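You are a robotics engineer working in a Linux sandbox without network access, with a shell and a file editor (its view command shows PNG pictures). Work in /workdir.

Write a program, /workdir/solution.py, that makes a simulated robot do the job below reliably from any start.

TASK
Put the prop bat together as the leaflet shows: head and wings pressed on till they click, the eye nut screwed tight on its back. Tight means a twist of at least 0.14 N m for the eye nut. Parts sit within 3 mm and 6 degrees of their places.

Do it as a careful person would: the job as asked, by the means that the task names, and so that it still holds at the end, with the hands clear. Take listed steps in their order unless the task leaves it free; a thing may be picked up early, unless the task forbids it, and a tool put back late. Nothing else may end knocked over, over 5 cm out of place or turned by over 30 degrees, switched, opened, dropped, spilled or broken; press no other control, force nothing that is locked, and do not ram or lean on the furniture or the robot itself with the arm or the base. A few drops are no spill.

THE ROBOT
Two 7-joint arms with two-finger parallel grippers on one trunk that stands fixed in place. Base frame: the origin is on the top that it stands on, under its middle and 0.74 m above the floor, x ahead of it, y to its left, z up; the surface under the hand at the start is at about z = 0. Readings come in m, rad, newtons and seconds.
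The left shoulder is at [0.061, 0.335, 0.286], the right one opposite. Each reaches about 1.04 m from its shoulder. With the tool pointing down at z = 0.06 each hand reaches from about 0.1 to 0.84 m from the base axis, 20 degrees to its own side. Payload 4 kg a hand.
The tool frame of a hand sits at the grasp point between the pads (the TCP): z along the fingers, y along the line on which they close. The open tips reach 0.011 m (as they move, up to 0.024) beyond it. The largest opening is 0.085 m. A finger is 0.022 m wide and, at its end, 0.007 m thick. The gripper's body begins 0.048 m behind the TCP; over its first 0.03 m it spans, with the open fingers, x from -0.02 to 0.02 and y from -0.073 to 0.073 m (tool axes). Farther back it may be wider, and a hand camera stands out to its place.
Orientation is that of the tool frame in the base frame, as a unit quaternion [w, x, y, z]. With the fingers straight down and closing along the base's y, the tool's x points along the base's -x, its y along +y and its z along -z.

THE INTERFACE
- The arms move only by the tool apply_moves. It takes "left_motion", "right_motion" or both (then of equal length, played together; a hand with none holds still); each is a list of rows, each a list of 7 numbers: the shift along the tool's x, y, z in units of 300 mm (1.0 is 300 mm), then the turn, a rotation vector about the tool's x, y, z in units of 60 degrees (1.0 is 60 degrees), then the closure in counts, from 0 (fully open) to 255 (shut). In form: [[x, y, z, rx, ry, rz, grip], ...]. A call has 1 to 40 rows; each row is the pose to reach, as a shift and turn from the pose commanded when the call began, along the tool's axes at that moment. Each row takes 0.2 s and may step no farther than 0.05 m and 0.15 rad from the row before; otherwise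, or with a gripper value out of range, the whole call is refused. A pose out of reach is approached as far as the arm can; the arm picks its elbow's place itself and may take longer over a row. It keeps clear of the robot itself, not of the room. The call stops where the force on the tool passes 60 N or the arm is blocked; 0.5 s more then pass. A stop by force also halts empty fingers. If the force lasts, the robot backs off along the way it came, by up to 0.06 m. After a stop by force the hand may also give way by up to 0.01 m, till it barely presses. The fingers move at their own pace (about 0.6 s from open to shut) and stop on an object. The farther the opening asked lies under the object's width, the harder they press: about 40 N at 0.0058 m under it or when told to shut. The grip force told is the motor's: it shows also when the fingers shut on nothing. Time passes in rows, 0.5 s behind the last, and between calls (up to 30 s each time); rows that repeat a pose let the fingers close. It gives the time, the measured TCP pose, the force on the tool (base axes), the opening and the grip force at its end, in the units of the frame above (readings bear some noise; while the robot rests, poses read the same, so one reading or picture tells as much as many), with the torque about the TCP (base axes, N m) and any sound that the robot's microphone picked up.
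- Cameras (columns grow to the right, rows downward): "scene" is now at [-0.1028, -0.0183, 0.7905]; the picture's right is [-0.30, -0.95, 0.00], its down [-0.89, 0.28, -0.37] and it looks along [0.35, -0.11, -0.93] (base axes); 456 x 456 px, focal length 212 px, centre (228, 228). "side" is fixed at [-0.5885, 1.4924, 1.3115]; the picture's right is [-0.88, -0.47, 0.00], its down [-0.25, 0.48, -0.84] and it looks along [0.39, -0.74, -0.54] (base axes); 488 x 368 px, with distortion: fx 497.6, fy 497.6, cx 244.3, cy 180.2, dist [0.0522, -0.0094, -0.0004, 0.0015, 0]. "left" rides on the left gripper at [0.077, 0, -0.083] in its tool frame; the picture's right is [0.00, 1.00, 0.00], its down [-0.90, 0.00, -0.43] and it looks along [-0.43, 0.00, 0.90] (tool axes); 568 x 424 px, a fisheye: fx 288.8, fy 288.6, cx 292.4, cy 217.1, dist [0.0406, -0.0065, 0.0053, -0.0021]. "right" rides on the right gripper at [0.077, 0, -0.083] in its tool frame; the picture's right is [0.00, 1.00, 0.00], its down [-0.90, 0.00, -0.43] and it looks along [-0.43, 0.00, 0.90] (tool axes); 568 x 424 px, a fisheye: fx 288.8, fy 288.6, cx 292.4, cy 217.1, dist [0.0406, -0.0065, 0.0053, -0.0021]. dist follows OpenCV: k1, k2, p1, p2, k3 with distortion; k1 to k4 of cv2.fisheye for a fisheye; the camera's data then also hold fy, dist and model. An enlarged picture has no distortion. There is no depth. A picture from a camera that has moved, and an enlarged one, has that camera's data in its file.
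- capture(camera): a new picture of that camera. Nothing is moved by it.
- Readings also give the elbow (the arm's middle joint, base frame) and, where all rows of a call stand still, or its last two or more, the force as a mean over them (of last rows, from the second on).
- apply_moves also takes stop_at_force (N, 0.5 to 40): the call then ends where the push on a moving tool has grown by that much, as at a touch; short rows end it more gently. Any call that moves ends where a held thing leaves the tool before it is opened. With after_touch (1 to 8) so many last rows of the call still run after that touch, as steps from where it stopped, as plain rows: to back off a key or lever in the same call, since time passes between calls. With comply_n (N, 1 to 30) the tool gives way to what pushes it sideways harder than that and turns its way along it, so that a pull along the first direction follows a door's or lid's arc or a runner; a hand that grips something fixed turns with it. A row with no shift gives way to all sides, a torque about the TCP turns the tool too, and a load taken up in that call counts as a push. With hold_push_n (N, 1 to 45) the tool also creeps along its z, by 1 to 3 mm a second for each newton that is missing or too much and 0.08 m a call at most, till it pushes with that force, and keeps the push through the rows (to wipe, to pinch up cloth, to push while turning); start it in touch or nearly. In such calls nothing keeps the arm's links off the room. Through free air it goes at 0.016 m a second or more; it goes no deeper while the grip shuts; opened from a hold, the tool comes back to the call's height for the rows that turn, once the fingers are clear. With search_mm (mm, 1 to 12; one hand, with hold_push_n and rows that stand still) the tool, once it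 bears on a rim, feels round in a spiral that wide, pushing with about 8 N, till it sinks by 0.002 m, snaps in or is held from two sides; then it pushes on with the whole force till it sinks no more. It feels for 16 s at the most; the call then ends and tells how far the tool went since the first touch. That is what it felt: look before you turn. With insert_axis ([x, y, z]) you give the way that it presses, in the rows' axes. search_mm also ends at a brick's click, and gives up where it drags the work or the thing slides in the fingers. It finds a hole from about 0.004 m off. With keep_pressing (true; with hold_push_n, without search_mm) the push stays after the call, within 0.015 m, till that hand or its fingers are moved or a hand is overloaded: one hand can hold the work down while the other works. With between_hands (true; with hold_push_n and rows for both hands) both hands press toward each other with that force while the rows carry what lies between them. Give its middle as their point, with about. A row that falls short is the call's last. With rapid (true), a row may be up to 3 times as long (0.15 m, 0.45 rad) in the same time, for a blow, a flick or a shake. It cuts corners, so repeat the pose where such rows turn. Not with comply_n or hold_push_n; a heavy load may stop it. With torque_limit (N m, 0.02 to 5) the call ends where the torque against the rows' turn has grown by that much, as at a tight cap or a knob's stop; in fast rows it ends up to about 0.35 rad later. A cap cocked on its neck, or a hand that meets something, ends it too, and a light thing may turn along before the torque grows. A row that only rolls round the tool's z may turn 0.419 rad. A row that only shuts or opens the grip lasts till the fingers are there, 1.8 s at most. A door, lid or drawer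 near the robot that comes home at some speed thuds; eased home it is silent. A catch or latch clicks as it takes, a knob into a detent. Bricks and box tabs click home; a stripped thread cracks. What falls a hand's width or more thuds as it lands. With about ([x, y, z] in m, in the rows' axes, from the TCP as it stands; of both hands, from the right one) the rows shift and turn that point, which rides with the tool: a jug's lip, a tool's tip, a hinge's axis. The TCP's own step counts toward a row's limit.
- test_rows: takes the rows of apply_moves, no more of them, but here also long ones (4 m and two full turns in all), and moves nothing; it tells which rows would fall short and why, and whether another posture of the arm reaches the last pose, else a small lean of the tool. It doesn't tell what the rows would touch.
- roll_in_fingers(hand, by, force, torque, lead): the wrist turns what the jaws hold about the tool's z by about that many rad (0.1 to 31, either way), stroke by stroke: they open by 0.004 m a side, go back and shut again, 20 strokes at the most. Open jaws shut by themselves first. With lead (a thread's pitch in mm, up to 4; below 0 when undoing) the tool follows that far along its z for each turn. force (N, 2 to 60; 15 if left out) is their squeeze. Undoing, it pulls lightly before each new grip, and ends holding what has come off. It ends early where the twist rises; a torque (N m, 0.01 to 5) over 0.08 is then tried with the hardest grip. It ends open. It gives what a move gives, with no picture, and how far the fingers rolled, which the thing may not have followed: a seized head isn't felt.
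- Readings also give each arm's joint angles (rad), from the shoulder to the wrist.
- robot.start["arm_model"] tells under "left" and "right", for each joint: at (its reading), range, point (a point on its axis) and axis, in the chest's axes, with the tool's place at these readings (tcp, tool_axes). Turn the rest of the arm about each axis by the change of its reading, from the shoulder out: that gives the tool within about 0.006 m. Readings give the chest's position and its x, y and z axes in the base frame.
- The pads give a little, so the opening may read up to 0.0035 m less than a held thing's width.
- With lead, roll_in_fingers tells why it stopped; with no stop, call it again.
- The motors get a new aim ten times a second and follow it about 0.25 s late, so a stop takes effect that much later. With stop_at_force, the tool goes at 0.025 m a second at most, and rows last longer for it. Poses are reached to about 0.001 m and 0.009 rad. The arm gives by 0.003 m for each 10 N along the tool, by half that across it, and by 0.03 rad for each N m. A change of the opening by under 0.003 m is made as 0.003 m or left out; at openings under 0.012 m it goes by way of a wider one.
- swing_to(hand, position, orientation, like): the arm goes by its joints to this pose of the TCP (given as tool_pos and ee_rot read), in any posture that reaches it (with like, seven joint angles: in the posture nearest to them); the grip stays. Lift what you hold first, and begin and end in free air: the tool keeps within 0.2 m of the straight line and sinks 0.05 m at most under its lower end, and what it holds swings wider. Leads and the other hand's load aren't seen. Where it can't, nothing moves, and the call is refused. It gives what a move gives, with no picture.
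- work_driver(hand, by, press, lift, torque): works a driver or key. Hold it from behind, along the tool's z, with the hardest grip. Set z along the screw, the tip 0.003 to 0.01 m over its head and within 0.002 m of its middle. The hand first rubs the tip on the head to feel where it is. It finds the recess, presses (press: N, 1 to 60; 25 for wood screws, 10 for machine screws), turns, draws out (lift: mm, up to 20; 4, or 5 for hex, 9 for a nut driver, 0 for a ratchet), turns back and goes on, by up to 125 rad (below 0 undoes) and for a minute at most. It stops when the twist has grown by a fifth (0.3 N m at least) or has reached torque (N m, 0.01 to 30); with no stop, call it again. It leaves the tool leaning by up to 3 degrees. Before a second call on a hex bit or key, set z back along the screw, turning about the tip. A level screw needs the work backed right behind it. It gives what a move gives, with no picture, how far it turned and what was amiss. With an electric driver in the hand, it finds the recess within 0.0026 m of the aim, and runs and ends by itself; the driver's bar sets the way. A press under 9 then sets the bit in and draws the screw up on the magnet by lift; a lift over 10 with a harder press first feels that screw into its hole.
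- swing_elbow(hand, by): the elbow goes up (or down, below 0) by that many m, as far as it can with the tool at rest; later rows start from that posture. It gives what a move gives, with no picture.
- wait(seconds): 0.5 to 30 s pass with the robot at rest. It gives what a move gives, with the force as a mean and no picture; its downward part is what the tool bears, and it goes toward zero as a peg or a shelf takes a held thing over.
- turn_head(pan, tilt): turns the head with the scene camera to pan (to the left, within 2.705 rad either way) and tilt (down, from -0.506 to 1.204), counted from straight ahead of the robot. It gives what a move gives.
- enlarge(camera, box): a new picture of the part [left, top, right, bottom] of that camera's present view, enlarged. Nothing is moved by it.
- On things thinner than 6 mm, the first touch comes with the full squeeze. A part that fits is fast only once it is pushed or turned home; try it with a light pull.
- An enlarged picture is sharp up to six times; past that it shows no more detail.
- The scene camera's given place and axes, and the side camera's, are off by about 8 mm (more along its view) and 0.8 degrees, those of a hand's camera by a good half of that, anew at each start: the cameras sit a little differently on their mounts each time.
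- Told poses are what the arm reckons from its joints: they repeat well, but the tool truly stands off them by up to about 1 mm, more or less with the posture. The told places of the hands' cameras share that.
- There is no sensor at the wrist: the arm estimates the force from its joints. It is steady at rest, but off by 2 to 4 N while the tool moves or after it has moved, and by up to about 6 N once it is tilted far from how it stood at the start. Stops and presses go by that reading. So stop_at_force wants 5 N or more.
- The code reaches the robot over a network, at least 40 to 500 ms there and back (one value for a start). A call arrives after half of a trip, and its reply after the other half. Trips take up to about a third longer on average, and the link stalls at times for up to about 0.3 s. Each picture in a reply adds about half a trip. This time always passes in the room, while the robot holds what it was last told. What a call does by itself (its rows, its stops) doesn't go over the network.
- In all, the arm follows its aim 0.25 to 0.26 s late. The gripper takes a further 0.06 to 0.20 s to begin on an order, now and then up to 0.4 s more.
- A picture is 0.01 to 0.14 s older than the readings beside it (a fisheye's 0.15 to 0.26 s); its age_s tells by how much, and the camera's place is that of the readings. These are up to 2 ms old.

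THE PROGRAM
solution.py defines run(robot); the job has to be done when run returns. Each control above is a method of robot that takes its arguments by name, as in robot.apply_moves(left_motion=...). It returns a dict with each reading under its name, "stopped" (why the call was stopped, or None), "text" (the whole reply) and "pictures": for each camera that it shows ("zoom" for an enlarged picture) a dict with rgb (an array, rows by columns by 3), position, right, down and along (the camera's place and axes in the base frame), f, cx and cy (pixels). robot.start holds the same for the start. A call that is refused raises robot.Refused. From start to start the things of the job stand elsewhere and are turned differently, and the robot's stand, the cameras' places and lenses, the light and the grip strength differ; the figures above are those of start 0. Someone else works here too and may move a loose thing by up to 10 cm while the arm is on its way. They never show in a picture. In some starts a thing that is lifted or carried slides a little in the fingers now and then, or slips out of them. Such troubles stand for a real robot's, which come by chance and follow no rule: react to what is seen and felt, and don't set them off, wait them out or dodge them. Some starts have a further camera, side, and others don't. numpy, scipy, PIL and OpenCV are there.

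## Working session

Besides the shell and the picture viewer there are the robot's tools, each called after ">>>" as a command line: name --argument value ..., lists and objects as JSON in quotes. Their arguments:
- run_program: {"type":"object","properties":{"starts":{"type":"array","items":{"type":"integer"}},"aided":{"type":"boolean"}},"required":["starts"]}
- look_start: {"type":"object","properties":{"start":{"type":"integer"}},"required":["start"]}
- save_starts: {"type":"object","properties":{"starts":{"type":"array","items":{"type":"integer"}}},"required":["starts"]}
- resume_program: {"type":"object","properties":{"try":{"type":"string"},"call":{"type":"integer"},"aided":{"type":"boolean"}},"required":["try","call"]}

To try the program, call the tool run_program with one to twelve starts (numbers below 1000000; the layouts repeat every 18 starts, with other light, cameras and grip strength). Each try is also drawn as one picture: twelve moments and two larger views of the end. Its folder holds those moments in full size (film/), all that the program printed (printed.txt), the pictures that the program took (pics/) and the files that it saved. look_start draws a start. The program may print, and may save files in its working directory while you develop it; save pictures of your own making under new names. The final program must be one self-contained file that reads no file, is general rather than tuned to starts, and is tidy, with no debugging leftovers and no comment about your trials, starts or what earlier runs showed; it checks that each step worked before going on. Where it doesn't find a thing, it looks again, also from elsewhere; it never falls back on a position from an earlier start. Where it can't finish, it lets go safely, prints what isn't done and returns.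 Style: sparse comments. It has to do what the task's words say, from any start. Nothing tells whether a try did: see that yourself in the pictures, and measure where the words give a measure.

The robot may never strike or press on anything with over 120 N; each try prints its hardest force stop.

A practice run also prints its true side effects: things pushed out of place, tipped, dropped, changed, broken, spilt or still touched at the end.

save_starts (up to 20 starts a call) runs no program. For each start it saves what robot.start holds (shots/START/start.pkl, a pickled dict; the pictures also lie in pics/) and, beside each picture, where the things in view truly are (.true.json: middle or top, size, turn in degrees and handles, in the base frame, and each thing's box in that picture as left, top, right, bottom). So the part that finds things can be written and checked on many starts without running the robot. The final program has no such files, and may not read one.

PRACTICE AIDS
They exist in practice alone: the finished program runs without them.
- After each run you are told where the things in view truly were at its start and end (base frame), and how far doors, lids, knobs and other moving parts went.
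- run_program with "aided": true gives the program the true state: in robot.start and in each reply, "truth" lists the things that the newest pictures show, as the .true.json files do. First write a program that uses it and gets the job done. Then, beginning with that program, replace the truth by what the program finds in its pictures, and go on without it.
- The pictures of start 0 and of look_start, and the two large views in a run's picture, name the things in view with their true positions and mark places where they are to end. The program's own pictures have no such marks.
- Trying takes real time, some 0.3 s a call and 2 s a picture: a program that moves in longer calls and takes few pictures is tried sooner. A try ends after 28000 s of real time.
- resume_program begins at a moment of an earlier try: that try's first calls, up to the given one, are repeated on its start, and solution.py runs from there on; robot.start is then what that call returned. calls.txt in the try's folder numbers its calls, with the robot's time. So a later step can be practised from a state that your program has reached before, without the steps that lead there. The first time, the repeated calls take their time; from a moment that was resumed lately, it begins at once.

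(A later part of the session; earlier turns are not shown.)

```bash
cd /workdir && cat src/d_room.py src/e_arm.py
```

```text
# ---------------------------------------------------------------- the table as a map of heights

CELL, CORNER, CELLS = 5 * MM, np.array([-0.25, -1.1]), (230, 440)
GRID = CORNER + CELL * np.indices(CELLS).transpose(1, 2, 0)


def cell_of(points):
    return tuple(((points[..., k] - CORNER[k]) / CELL + 0.5).astype(int).clip(0, CELLS[k] - 1) for k in (0, 1))


def footprint(points):
    mask = np.zeros(CELLS, np.uint8)
    corners = np.round((points[:, 1::-1] - CORNER[::-1]) / CELL * 16).astype(np.int32)
    return cv2.fillConvexPoly(mask, cv2.convexHull(corners), 1, cv2.LINE_8, 4) > 0


def widened(layer, cells):
    return cv2.dilate(layer.astype(np.float32), cv2.getStructuringElement(cv2.MORPH_ELLIPSE, (2 * cells + 1,) * 2))


def with_hulls(heights, hulls, T=np.eye(4)):
    for points in hulls:
        points = carry(T, points)
        heights = np.maximum(heights, footprint(points) * points[:, 2].max())
    return heights


def carve(views):
    """Takes for an obstacle whatever the views did not see the table through; the leaflets lean back.
    Gives the heights and the cells that show bare table."""
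    def votes(z, masks):
        points = np.dstack([GRID, np.full(CELLS, z)])
        return np.sum([sample(mask, view.project(points)) > 0.5 for view, mask in zip(views, masks)], 0)

    grounds = [view.ground for view in views]
    bare = votes(0, grounds) >= np.maximum(0.5 * votes(0, [~view.hidden for view in views]), 1)
    top = GRID[ndimage.binary_opening(bare, np.ones((7, 7)))]
    table = ndimage.binary_erosion(footprint(np.vstack([top, top + [1, 0]])), np.ones((7, 7)), border_value=1)
    solid = ndimage.binary_opening(~bare & table, np.ones((3, 3)))
    heights = solid * 0.09
    leaflets = ndimage.binary_opening(solid, np.ones((31, 1)))
    depth = np.cumsum(leaflets, 0)
    slope = np.where(leaflets, 0.02 + 2.75 * CELL * (depth - np.maximum.accumulate(depth * ~leaflets, 0)), np.inf)
    grounds = [ndimage.binary_erosion(mask, np.ones((5, 5))) for mask in grounds]
    for z in np.arange(0.09, 0.27, 0.02):
        solid &= votes(z, grounds) == 0
        heights[solid] = z + 0.02
    return np.minimum(heights, slope), table & (heights == 0)


def with_robot(heights, shoulders):
    """Puts the robot's own mast and arm bases into the map."""
    for place in [np.zeros(3), *shoulders]:
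        heights = heights * (norm(GRID - place[:2], axis=-1) > 0.09)
    mast = [rod((0, 0, 0), (0, 0, 72), 56, 24), box((-100, 77), (-35, 35), (0, 110)), rod((-5, 0, 0), (-50, 0, 350), 25)]
    bases = [rod(p * [1, 1, 0], p + 0.05 * UP, 0.054, 24) for p in shoulders]
    return with_hulls(heights, [h * MM for h in mast] + bases)


class Obstacles:
    """Says how near sets of points come to the things on the table: 0 is well clear, infinite is a clash."""

    def __init__(self, heights):
        self.layers = [(widened(heights, 5), 0.25), (widened(heights, 2), 2.0), (heights, np.inf)]

    def cost(self, T, points, slack=4 * MM):
        p = carry(T, points)
        cells, z = cell_of(p), np.maximum(p[..., 2], 1e-4) if slack == 0 else p[..., 2] - slack
        return np.max([np.where((layer[cells] > z).any(-1), price, 0) for layer, price in self.layers], 0)

    def hand_cost(self, T, opening):
        tips, rest = hand_points(opening)
        return np.maximum(self.cost(T, tips, 0), self.cost(T, rest))

    def bare(self, T, points):
        return ~(self.layers[0][0][cell_of(carry(T, points))] > 0).any(-1)


# ---------------------------------------------------------------- arms

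def link(axis, angle, length=0.0):
    """Poses that turn about y (1) or z (2) and then go along the new z."""
    i, j = (axis + 1) % 3, (axis + 2) % 3
    T = np.broadcast_to(np.eye(4), np.shape(angle) + (4, 4)).copy()
    T[..., i, i] = T[..., j, j] = np.cos(angle)
    T[..., j, i], T[..., i, j] = np.sin(angle), -np.sin(angle)
    T[..., :3, 3] = T[..., :3, 2] * length
    return T


def paced(path, stride, swing):
    """Picks poses from a dense path, at most `stride` and `swing` apart."""
    effort = np.cumsum([0] + [max(np.divide(apart(a, b), (stride, swing))) + 1e-9 for a, b in zip(path, path[1:])])
    count = int(np.ceil(effort[-1]))
    places = np.interp(np.arange(1, count + 1) * effort[-1] / count, effort, np.arange(len(path)))
    return [blend(path[int(k)], path[min(int(k) + 1, len(path) - 1)], k % 1) for k in places]


class Arm:
    UPPER, FORE, HAND = 0.421, 0.314, 0.3095
    HIGH, OPEN = 0.36, 0.085
    YIELD = 0.8e-3  # rad per N m at each joint
    # Points of the hand and wrist, and how far each has to stay from the axis of an arm's base.
    BULK = np.array([[0, 0, -310, 122], [0, 0, -200, 118], [90, 0, -110, 75], [0, 60, -70, 82], [0, -60, -70, 82]]) * MM

    def __init__(self, robot, side):
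        model = robot.start['arm_model'][side]
        self.robot, self.side, self.state = robot, side, robot.start
        self.shoulder = np.r_[model['point'][0][:2], 0] + robot.start['chest position']
        self.sense = np.sign(model['axis'][0][2])
        self.lens = robot.start['pictures'][side]
        self.camera = inv(self.pose) @ camera_of(self.lens)
        self.count, self.tint, self.parked, self.calibrated, self.clicked = 0, None, False, False, False

    @property
    def pose(self):
        w, x, y, z = self.reading('ee_rot')
        return pose(self.reading('tool_pos'), Rotation.from_quat([x, y, z, w]).as_rotvec())

    @property
    def gap(self):
        return float(self.reading('finger_gap'))

    def reading(self, name):
        return np.array(self.state[f'{self.side}_{name}'])

    # The postures meant here have the elbow straight above the arm: the third joint stays at zero.

    def joints(self, T):
        d = T[..., :3, 3] - self.HAND * T[..., :3, 2] - self.shoulder
        bend = np.arccos((((d ** 2).sum(-1) - self.UPPER ** 2 - self.FORE ** 2) / (2 * self.UPPER * self.FORE)).clip(-1, 1))
        swivel = np.arctan2(d[..., 1], d[..., 0])
        lean = np.arctan2(norm(d[..., :2], axis=-1), d[..., 2]) - np.arctan2(
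            self.FORE * np.sin(bend), self.UPPER + self.FORE * np.cos(bend))
        M = link(1, -lean - bend) @ link(2, -swivel) @ T
        return np.stack([swivel, lean, 0 * lean, bend, -np.arctan2(M[..., 1, 2], M[..., 0, 2]),
                         np.arccos(M[..., 2, 2].clip(-1, 1)), np.arctan2(M[..., 2, 1], M[..., 2, 0])], -1)

    def forward(self, q):
        return (pose(self.shoulder) @ link(2, q[..., 0]) @ link(1, q[..., 1], self.UPPER) @ link(1, q[..., 3], self.FORE)
                @ link(2, -q[..., 4]) @ link(1, q[..., 5], self.HAND) @ link(2, np.pi - q[..., 6]))

    def roll(self):
        """The last joint's angle that the present pose would have, counted on from the one it has."""
        actual = self.sense * self.reading('joint angles')[6]
        return actual + wrap(self.joints(self.pose)[6] - actual)

    def strain(self, T):
        """0 for easy poses, up to 1 near the ends of the joints or the other arm's base, infinite beyond."""
        q = self.joints(T)
        aside = norm((carry(T, self.BULK[:, :3]) - self.shoulder * [1, -1, 1])[..., :2], axis=-1) - self.BULK[:, 3]
        room = np.min([2.1 - abs(q[..., 0]), q[..., 1] + 0.6, (q[..., 3] - 0.4) * 0.6, (2.5 - q[..., 3]) * 1.5,
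                       2.7 - abs(q[..., 4]), q[..., 5] - 0.15, 2.0 - q[..., 5], 2.9 - abs(q[..., 6]),
                       aside.min(-1) * 10], 0)
        return np.where(room > 0, (1 - room / 0.5).clip(0) ** 2, np.inf)

    def give(self):
        """How far the springy joints let the tool stray sideways for each newton with which it presses down."""
        tool, along, elbow = self.pose[:3, 3], self.pose[:3, 2], self.reading('elbow')
        wrist = tool - self.HAND * along
        links, pivots = [UP, elbow - self.shoulder, wrist - elbow, along], [self.shoulder, elbow, wrist]
        levers = np.array([np.cross(axis / (norm(axis) + 1e-9), tool - pivot)
                           for a, b, pivot in zip(links, links[1:], pivots) for axis in (np.cross(a, b), b)])
        return self.YIELD * levers[:, 2] @ levers * [1, 1, 0]

    def rows(self, path):
        steps = inv(self.pose) @ np.array(path)
        return [[*shift, *turn, self.count] for shift, turn in
                zip((steps[:, :3, 3] / 0.3).tolist(), (turn_of(steps) / (60 * DEG)).tolist())]

    def act(self, control, **arguments):
        try:
            self.state = control(**arguments)
        except self.robot.Refused as refusal:
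            raise Setback(f'the {self.side} arm refused: {refusal}') from None
        self.parked = False
        self.clicked |= 'snap' in self.state['text']
        return self.state

    def apply(self, rows, **options):
        return self.act(self.robot.apply_moves, **{f'{self.side}_motion': rows}, **options)

    def follow(self, poses, **options):
        for k in range(0, len(poses), 18):
            reply = self.apply(self.rows(poses[k:k + 18] + poses[k:k + 18][-1:]), **options)
            if reply['stopped'] or 'out of reach' in reply['text']:
                raise Setback(f'the {self.side} arm was held up')

    def move(self, goal, stride=0.02, **options):
        self.follow(paced([self.pose, goal], stride, 0.1), **options)

    def settle(self, goal):
        for _ in range(4):
            shift, turn = apart(self.pose, goal)
            if shift < 0.4 * MM and turn < 0.6 * DEG:
                return
            self.move(goal)

    def nudge(self, shift):
        """Shifts the commanded pose, which in contact is not the measured one."""
        count = int(norm(shift) / (2.1 * MM)) + 1
        poses = [pose(np.multiply(shift, k / count)) @ self.pose for k in [*range(1, count + 1), count, count]]
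        self.apply(self.rows(poses))

    def wait(self):
        self.apply([[0.0] * 6 + [self.count]] * 3)

    def holding(self):
        self.wait()
        return self.count == 255 and self.gap > 3 * MM

    def touch_down(self, reach, step=MM, force=3.5):
        """Sinks step by step until the tool bears on something, then eases off. Gives the pose at the touch."""
        self.wait()
        idle, asked = self.reading('force')[2], self.pose[2, 3]
        for _ in range(int(reach / step)):
            self.nudge(-step * UP)
            asked -= step
            if self.reading('force')[2] - idle > force:
                break
        touch = self.pose
        self.nudge(UP * max(touch[2, 3] - asked, 0.1 * MM))
        return touch

    def press(self, aim, force, reach):
        """Presses down from the commanded position `aim` till something clicks, and eases off again.
        The aim leans against the arm's give, which would wedge what is pressed in."""
        origin, lowest = self.pose[:3, 3], aim[2] - reach
        while not self.clicked and self.reading('force')[2] < force and aim[2] > lowest:
            aside = origin - self.give() * (self.reading('force')[2] + 2)
            goal = np.r_[aside[:2], aim[2] - 1.5 * MM]
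            self.nudge(goal - aim)
            aim = goal
        self.nudge(self.pose[:3, 3] - aim)

    def held_fast(self):
        """Tries with a light pull whether what the hand holds is fixed."""
        idle, steps, fast = self.reading('force')[2], 0, False
        while steps < 5 and not fast:
            self.nudge(1.2 * MM * UP)
            steps, fast = steps + 1, self.reading('force')[2] < idle - 5
        if fast:
            self.nudge(-1.2 * MM * steps * UP)
        return fast

    def grip(self, opening):
        self.count = int(np.clip(round((0.0852 - opening) / 0.000336), 0, 255)) if opening else 255
        for _ in range(2):
            self.apply([[0.0] * 6 + [self.count]])

    def can_follow(self, poses):
        rows = np.array(self.rows(poses[::-max(2, len(poses) // 30)][::-1]))
        for before, turn in zip(rows[:, 3:6], rows[1:, 3:6]):
            other_way = turn - 6 * turn / (norm(turn) + 1e-9)
            if norm(other_way - before) < norm(turn - before):
                turn[:] = other_way
        try:
            return 'every row is in reach' in self.robot.test_rows(**{f'{self.side}_motion': rows.tolist()})['text']
        except self.robot.Refused:
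            return False

    def ways(self, goal, obstacles, load=None):
        """Clear ways up, across and down to the goal, the lowest and straightest first."""
        start, roll, shares = self.pose, self.roll(), np.linspace(0, 1, 50)[:, None]
        found = []
        for level in (0.0, 0.07, 0.09, 0.12, 0.16, 0.21, 0.28, self.HIGH):
            ends = np.array([raised(T, max(0, level - T[2, 3])) for T in (start, goal)])
            a, b = self.joints(ends)
            a[6] = roll + wrap(a[6] - roll)
            direct = self.forward(a + shares * (b - a))
            miss = ends[:, :3, 3] - direct[[0, -1], :3, 3]
            direct[:, :3, 3] += miss[0] + shares * (miss[1] - miss[0])
            direct[:, 2, 3] = np.linspace(*ends[:, 2, 3], len(direct))
            for bow in ((0, 0), (0.08, 0), (0.16, 0), (-0.08, 0), (0.04, 0.1), (0.04, -0.1)):
                across = direct.copy()
                across[:, :2, 3] += np.sqrt(4 * shares * (1 - shares)) * bow
                cost = obstacles.hand_cost(across, self.gap)
                if load is not None:
                    cost += obstacles.cost(across, load, 10 * MM)
                cost = cost.max() + cost.mean() + 4 * level + 6 * norm(bow) + 20 * np.isinf(self.strain(across)).mean()
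                found.append((cost, np.concatenate([start[None], across, goal[None]])))
        return [path for cost, path in sorted(found, key=lambda f: f[0]) if np.isfinite(cost)]

    def travel(self, goal, obstacles, load=None):
        """Goes to the goal round the obstacles; `load` holds points of what is carried, in the tool frame."""
        for last_try in (False, True):
            for path in self.ways(goal, obstacles, load)[:6]:
                poses = paced(path, *((0.045, 0.13) if load is None else (0.03, 0.1)))
                if self.can_follow(poses):
                    return self.follow(poses)
            if not last_try:
                self.act(self.robot.swing_elbow, hand=self.side, by=0.3)
        raise Setback(f'the {self.side} arm found no way')

    def above(self, T, roll=None):
        """An easy pose, high over the table, from which T is reached directly."""
        q = self.joints(T)
        radius = np.clip(norm(T[:2, 3] - self.shoulder[:2]), 0.3, 0.5)
        roll = np.clip(q[6] if roll is None else roll, -2.7, 2.7)
        return flat(*self.shoulder[:2], q[0]) @ flat(radius, 0, roll, self.HIGH) @ FINGERS_DOWN

    def rise(self, obstacles):
        if self.pose[2, 3] < self.HIGH - 0.03:
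            try:
                self.travel(self.above(self.pose, self.roll()), obstacles)
            except Setback:
                self.apply(self.rows(paced([self.pose, raised(self.pose, self.HIGH - self.pose[2, 3])], 0.04, 0.1)))
        if self.pose[2, 3] < 0.2:
            raise Setback(f'the {self.side} arm could not rise')

    def swing(self, goal, obstacles):
        """Rises, then goes by the joints to a high pose and into the usual posture."""
        self.rise(obstacles)
        x, y, z, w = Rotation.from_matrix(goal[:3, :3]).as_quat().tolist()
        like = self.joints(goal) * [self.sense, 1, 1, 1, self.sense, 1, self.sense]
        try:
            self.act(self.robot.swing_to, hand=self.side, position=goal[:3, 3].tolist(), orientation=[w, x, y, z],
                     like=like.tolist())
        except Setback:
            self.travel(goal, obstacles)
        if apart(self.pose, goal)[0] > 0.03:
            raise Setback(f'the {self.side} arm could not swing over')

    def park(self, obstacles):
        if not self.parked:
            outward = flat(*self.shoulder[:2], 1.1 * np.sign(self.shoulder[1]))
            self.swing(outward @ pose((0.45, 0, 0.4)) @ FINGERS_DOWN, obstacles)
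            self.parked = True

    def capture(self):
        return self.picture(self.robot.capture(camera=self.side))

    def look(self, points, margin=0.012):
        """An enlarged picture of these points."""
        camera = self.pose @ self.camera
        uv = project(self.lens, camera, points)
        low, high = uv.min(0), uv.max(0)
        size = np.array(self.lens['rgb'].shape[1::-1])
        half = (high - low).max() / 2 + margin * self.lens['f'] / norm(points.mean(0) - camera[:3, 3])
        half = np.clip(half, 30, size.min() / 2)
        middle = np.clip((low + high) / 2, half, size - half)
        window = np.round(np.r_[middle - half, middle + half]).astype(int).tolist()
        return self.picture(self.robot.enlarge(camera=self.side, box=window))

    def picture(self, reply):
        data = next(iter(reply['pictures'].values()))
        return Picture(data, self.pose @ self.camera).without(fingers(self.gap), self.pose, 1.2 * MM)

    def calibrate(self):
        """Finds how the camera sits on its mount from the outlines of the finger pads."""
        sights = []
        for opening in (0.028, self.OPEN):
            self.grip(opening)
            shape = fingers(self.gap)
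            for pads in [shape.hulls[:2]] if opening < 0.05 else [shape.hulls[:1], shape.hulls[1:2]]:
                data = self.look(carry(self.pose, np.vstack(pads))).data
                sights.append((Picture(data, np.eye(4)), shape))
        found = fit(sights, inv(self.camera), (3, 3.5, 7, 0.3, 0.3, 0.05),
                    (14, 14, 10, 6, 4, 2.5, 1.5, 1, 0.6, 0.6, 0.4, 0.4), pivot=np.eye(4))
        if found.matched > 0.85:
            self.camera, self.calibrated = inv(found.pose), True
```

```bash
cd /workdir && cat src/f_parts.py src/g_plan.py
```

```text
# ---------------------------------------------------------------- parts

def grasps(centre, closing, variants, width, opening, cost=0.0, mounts=(), up=UP):
    """Tool poses in a part's frame. A variant is a lean about the closing line (degrees), how far the tips go
    past the centre and how far the pads are set aside (mm). Those with a lean in `mounts` can fit the part."""
    closing = unit(closing)
    across = unit(np.cross(up, closing))
    up = np.cross(closing, across)
    for lean, depth, aside in variants:
        z = -(np.cos(lean * DEG) * up + np.sin(lean * DEG) * across)
        at = (centre + z * depth + aside * np.cross(closing, z)) * MM - z * tip_reach(width * MM)
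        for y in (closing, -closing):
            yield Grasp(frame(np.cross(y, z), y, z, at), width * MM, opening * MM, lean in mounts, cost)


def either_way(*variants):
    return [*variants, *((-lean, depth, -aside) for lean, depth, aside in variants if lean)]


class Part:
    """`ups` are the part's own directions that may point up as it lies on the table, the usual ones first.
    `push` is the most force (N) that pressing it on may take."""

    def __init__(self, name, shape, ups, usual, holds, seat=(0, 0, 0), push=0):
        self.name, self.shape, self.usual, self.grasps, self.push = name, shape, usual, holds, push
        self.seat = pose(np.multiply(seat, MM))
        self.rests = [self.laid(pose(turn=Rotation.align_vectors([UP], [up])[0].as_rotvec())) for up in ups]
        self.rim = shape.points[np.unique(np.round(shape.points / 0.012), axis=0, return_index=True)[1]]
        self.wobble = (0.3, 0.2, 6)[usual - 1]
        self.play = (1.5, 0.3, 1.5, 1.5, 5, 1.5) if shape.dark else (0.6, 0.3, 3, 0.5, 2, 0.5)
        self.likeness = 0.7 if shape.dark else 0.58
        self.pose, self.held, self.merit, self.mounted, self.doubted = None, None, 0.0, False, False
        self.mishaps, self.dismissed = np.zeros((2, len(holds))), []

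    def unsure(self):
        return self.pose is None or self.merit < self.likeness + 0.12

    def dismiss(self):
        self.dismissed.append(self.shape.centre(self.pose))
        self.pose = None

    def dismissals(self, T):
        """How often a find at this place has come to nothing."""
        return sum(norm(place - self.shape.centre(T)) < 0.012 for place in self.dismissed)

    def laid(self, T):
        """The pose raised or lowered till the part just lies on the table."""
        return raised(T, -carry(T, self.shape.points)[:, 2].min() if T[2, 2] < 0.999 else -T[2, 3])


def make_parts():
    body = Part('body', Shape(body_hulls(), pale=[rod((0, 0, 0), (0, 0, 12), 48, 24)]), [UP], 1,
                [*grasps((-15, 0, 58), (0, 1, 0), either_way((0, 7, 0), (22, 6, -1), (42, 5, -3)), 38.5, 49)])
    holds = [*grasps((5.5, 0, 21.3), (0.967, 0, -0.255),
                     either_way((0, 6, 0), (18, 6, 0), (36, 5, 0), (52, 5, 0), (70, 5, 0)), 37.4, 52, mounts=[0])]
    for angle, width in ((22, 34), (-22, 34), (45, 32), (-45, 32), (68, 31.5), (-68, 31.5), (90, 31.5)):
        closing = np.array([np.cos(angle * DEG), np.sin(angle * DEG), 0])
        holds += grasps((1.9, 0, 21) + (width - 31.5) * closing, closing,
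                        either_way((32, 4.5, 0), (52, 4.5, 0), (70, 4.5, 0), (92, 5, 0)), width, 52, 1 - abs(angle) / 180)
    sides = [(0, 0.945, 0.326), (-0.39, 0.87, 0.29), (-0.55, 0.83, 0), (0.63, 0.76, 0.15)]
    ups = [UP, *((x, sign * y, z) for x, y, z in sides for sign in (1, -1)),
           (-0.76, 0, -0.65), (0.93, 0, -0.35), (1, 0, 0), (-0.72, 0, 0.69)]
    head = Part('head', head_shape(), ups, 3, holds, (49, 0, 52), 30)
    wings = []
    for name, sign in (('left wing', 1), ('right wing', -1)):
        holds = grasps((0, sign, 9), (sign, 0, 0), either_way((0, 3.5, 0), (22, 3, -2), (42, 3.5, -5)), 16, 32, mounts=[0, 22])
        holds = [g._replace(cost=0.3 * (g.pose[1, 0] * sign < 0) + 0.3 * abs(g.pose[1, 2])) for g in holds]
        holds += grasps((0, 0, 12), (0, 1, 0), either_way((0, 2.5, 0), (22, 1.5, -5), (42, 2.5, -7)), 16, 32, cost=1.0)
        wings.append(Part(name, Shape(wing_hulls() if sign > 0 else mirrored(wing_hulls())), [UP], 1, holds,
                          (8, 31 * sign, 58), 45))
    lying = (0, 0.978, -0.208)
    nut = Part('eye nut', Shape(nut_hulls(), dark=False), [lying, UP], 2,
               [*grasps((0, 0, 21.5), (1, 0, 0), [(57, 3.2, 8), (62, 3.2, 8), (80, 2.8, 6), (102, 4.6, 0), (130, 2.8, -7)], 28.9, 42),
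                *grasps((0, 0, 21.5), (0, 1, 0), either_way((0, 10.5, 0), (25, 7, 0)), 6, 25, mounts=[0]),
                *grasps((0, 0.3, 18), (0, 0.208, 0.978), either_way((0, 5, 0), (28, 3, -6)), 36, 50, 0.6, up=lying)],
               (-12, 0, 77))
    return body, head, *wings, nut


# ---------------------------------------------------------------- planning

HOVER = 0.06
STROKE = np.linspace(0, np.pi, 7)
Move = namedtuple('Move', 'part arm grasp place seat')


def tool_cost(arms, T, opening, obstacles):
    """What it costs each arm to work at these tool poses; the arms are the last axis."""
    strain = np.stack([arm.strain(T) + 0.3 * arm.strain(raised(T, HOVER)) for arm in arms], -1)
    possible = np.isfinite(strain).any(-1)
    strain[possible] += obstacles.hand_cost(T[possible], opening)[:, None]
    return strain


def hold_costs(arms, part, poses, obstacles):
    """Costs of holding the part where it lies on the table, by pose, arm and grasp."""
    costs = np.full((len(poses), 2, len(part.grasps)), np.inf)
    for k, grasp in enumerate(part.grasps):
        T = poses @ grasp.pose
        clear = (carry(T, pad_points(grasp.width, grasp.opening))[..., 2].min(-1) > -1 * MM) & (abs(T[:, 2, 1]) < 0.45)
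        clear &= T[:, 2, 2] < -0.4
        costs[clear, :, k] = tool_cost(arms, T[clear], grasp.opening, obstacles) + 0.3 * (1 + T[clear, 2, 2:3]) + grasp.cost
    return costs + 0.15 * part.mishaps ** 2


def seats(part, body_pose):
    """The poses in which the part may go onto the body; only the nut has a choice."""
    yaws = np.zeros(1) if part.push else np.arange(0, 180, 15) * DEG
    return (body_pose @ part.seat)[..., None, :, :] @ link(2, yaws)


def mount_costs(arms, part, body_poses, obstacles):
    """Costs of fitting the part, by pose of the body, seat, arm and grasp."""
    goals = seats(part, body_poses)
    costs = np.full(goals.shape[:-2] + (2, len(part.grasps)), np.inf)
    for k, grasp in enumerate(part.grasps):
        if grasp.mounts:
            T = goals @ grasp.pose
            if part.push:
                costs[..., k] = tool_cost(arms, T, grasp.opening, obstacles) + grasp.cost
            else:
                sweep = tool_cost(arms, T[..., None, :, :] @ link(2, STROKE), 0.04, obstacles).max(-2)
                rolls = np.stack([arm.joints(T)[..., 6] for arm in arms], -1)
                costs[..., k] = np.where(rolls > 0, sweep, np.inf)
    return costs + 0.15 * part.mishaps ** 2


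def spots(floor, near, reach, step, turn):
    """Upright poses over the free table."""
    every = int(round(step / CELL))
    places = GRID[::every, ::every][floor[::every, ::every]]
    places = places[(norm(places - near[:2], axis=1) < reach) & (places[:, 0] > 0.1)]
    poses = link(2, np.tile(np.arange(0, 360, turn) * DEG, (len(places), 1)))
    poses[..., :2, 3] = places[:, None]
    return poses.reshape(-1, 4, 4)


def cheapest_transfer(poses, holding, finish):
    """poses[0] is where the part lies and the others are where it may be set down; `finish` is the cost of ending
    at each. Gives the cost, arm, grasp and pose of the first of up to three transfers."""
    value = finish[1:]
    for _ in range(2):
        onward = (holding[1:] + value[:, None, None]).min(0, initial=np.inf)
        value = np.minimum(finish[1:], (holding[1:] + onward).min((1, 2)) + 1.5)
    total = holding[0] + holding[1:] + (value + 1.5 * norm(poses[1:, :2, 3] - poses[0, :2, 3], axis=1))[:, None, None] + 1.5
    if not np.isfinite(total).any():
        return np.inf, None, None, None
    place, arm, grasp = np.unravel_index(total.argmin(), total.shape)
    return total.min(), arm, grasp, poses[1 + place]


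class Planner:
    def __init__(self, arms, parts):
        self.arms, self.parts, self.body = arms, parts, parts[0]
        self.map(np.zeros(CELLS), np.zeros(CELLS, bool))

    def map(self, heights, bare):
        self.heights = with_robot(heights, [arm.shoulder for arm in self.arms])
        self.floor = ndimage.binary_erosion(bare & (self.heights == 0), np.ones((13, 13)))

    def obstacles(self, leave_out=(), finished=False):
        """The things on the table; with `finished`, the bat takes the room that it will take in the end."""
        heights = self.heights
        for part in self.parts:
            if self.where(part) is not None and part not in leave_out:
                heights = with_hulls(heights, part.shape.hulls, self.where(part))
            if finished and part.push:
                heights = with_hulls(heights, part.shape.hulls, self.body.pose @ part.seat)
        return Obstacles(heights)

    def where(self, part):
        if part.mounted:
            return None if self.body.pose is None else self.body.pose @ part.seat
        return part.pose

    def bat(self):
        return [part for part in self.parts if part.mounted or part is self.body]

    def next_move(self, part, ahead=False):
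        """Either the grasp and seat that fit the part, or a place to set it down on the way there, or None.
        Planning `ahead` leaves the part where it can be taken beside the finished bat."""
        fitting = mount_costs(self.arms, part, self.body.pose, self.obstacles([part, *self.bat()]))
        now, later = self.obstacles([part]), self.obstacles([part], True)
        here = part.laid(part.pose)
        here = here if abs(here[2, 3] - part.pose[2, 3]) < 3 * MM else part.pose
        present = hold_costs(self.arms, part, here[None], now)[0]
        if not np.isfinite(present).any():
            return None
        lying = [part.laid(flat(*-here[:2, 3], 0) @ here)] * bool(here[2, 2] < 0.95)
        for rests, near, reach in ((lying, self.body.pose, 0.6), (part.rests, here, 0.2)):
            poses = spots(self.floor, near[:3, 3], reach, 0.04, 30)
            poses = np.concatenate([poses, *(poses @ rest for rest in rests)])
            poses = np.concatenate([here[None], poses[later.bare(poses, part.rim)]])
            holding = hold_costs(self.arms, part, poses, later)
            if not ahead:
                holding[0] = present
            direct = np.where(poses[:, 2, 2, None, None] > 0.95, holding + fitting.min(0), np.inf)
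            finish = direct.min((1, 2)) + norm(poses[:, :2, 3] - self.body.pose[:2, 3], axis=1)
            holding[0] = present
            cost, arm, grasp, target = cheapest_transfer(poses, holding, finish)
            if cost < finish[0]:
                return Move(part, self.arms[arm], part.grasps[grasp], target, None)
            if np.isfinite(finish[0]):
                arm, grasp = np.unravel_index(direct[0].argmin(), direct[0].shape)
                return Move(part, self.arms[arm], part.grasps[grasp], None, fitting[:, arm, grasp].argmin())
        return None

    def drag_move(self, part):
        """The arm, tool pose and shift with which the shut fingers best pull a hemmed-in part into the open."""
        obstacles, (x, y, z) = self.obstacles([part]), part.shape.centre(part.pose)
        headings = np.arange(0, 360, 30) * DEG
        tools = np.array([flat(x, y, yaw, z) @ FINGERS_DOWN @ link(1, lean * DEG, -tip_reach(0))
                          for yaw in headings for lean in (0, 20, -20)])
        ways = np.array([[pose(length * np.array([np.cos(a), np.sin(a), 0])) for length in (0, 0.02, 0.04)]
                         for a in headings])
        outcome = hold_costs(self.arms, part, ways[:, -1] @ part.pose, obstacles).min((1, 2)).clip(max=10)
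        outcome += 30 * (obstacles.layers[1][0][cell_of(carry(ways @ part.pose, part.rim))] > 0).mean((1, 2))
        outcome += 20 * ~self.floor[cell_of(ways[:, -1, :3, 3] + [x, y, 0])]
        total = tool_cost(self.arms, ways[:, :, None] @ tools, 0, obstacles).max(1) + outcome[:, None, None]
        way, tool, arm = np.unravel_index(total.argmin(), total.shape)
        return (self.arms[arm], tools[tool], ways[way, -1, :3, 3]) if np.isfinite(total.min()) else None

    def body_move(self, blocked=None):
        """The shortest move of the bat that leaves room for all that goes on it and round a part that it blocks.
        None if it is best left where it is."""
        body, fixed = self.body, Obstacles(self.heights)
        wanted = [part for part in self.parts[1:] if not part.mounted]
        rim = np.vstack([carry(part.seat, part.rim) for part in self.bat()])
        dragged = (0, 7, 14, 21, 28) if wanted else (0,)  # tightening the nut turns the bat along

        def costs(poses):
            total = np.zeros(len(poses))
            for part in self.parts[1:4]:
                swept = [fixed.cost(poses @ link(2, -yaw * DEG) @ part.seat, part.rim) for yaw in dragged]
                total += swept[0] + np.max(swept, 0)
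            for part in wanted:
                possible = np.isfinite(total)
                total[possible] += mount_costs(self.arms, part, poses[possible], fixed).min((1, 2, 3), initial=np.inf)
            if blocked:
                room = norm((carry(poses, rim) - blocked.shape.centre(blocked.pose))[..., :2], axis=-1).min(-1)
                total += 100 * (blocked.shape.radius + 0.05 - room).clip(0)
            return total

        here = costs(body.pose[None])[0]
        if here < (1.5 if len(self.bat()) == 1 else 4):
            return None
        others = self.obstacles(self.bat())
        poses = spots(self.floor, body.pose[:3, 3], 0.2, 0.02, 20)
        poses = np.concatenate([body.pose[None], poses[others.cost(poses, rim, 0) < 1]])
        finish = costs(poses) + 10 * norm(poses[:, :2, 3] - body.pose[:2, 3], axis=1) + 0.3 * abs(
            turn_of(inv(body.pose) @ poses)[:, 2])
        for part in wanted:
            if part.pose is not None:
                finish += 15 * (0.16 - norm(poses[:, :2, 3] - part.pose[:2, 3], axis=1)).clip(0)
        holding = hold_costs(self.arms, body, poses, others)
        holding[0] = hold_costs(self.arms, body, poses[:1], self.obstacles([body]))[0]
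        cost, arm, grasp, target = cheapest_transfer(poses, holding, finish)
        return Move(body, self.arms[arm], body.grasps[grasp], target, None) if cost < here + 1 + 20 * bool(blocked) else None
```

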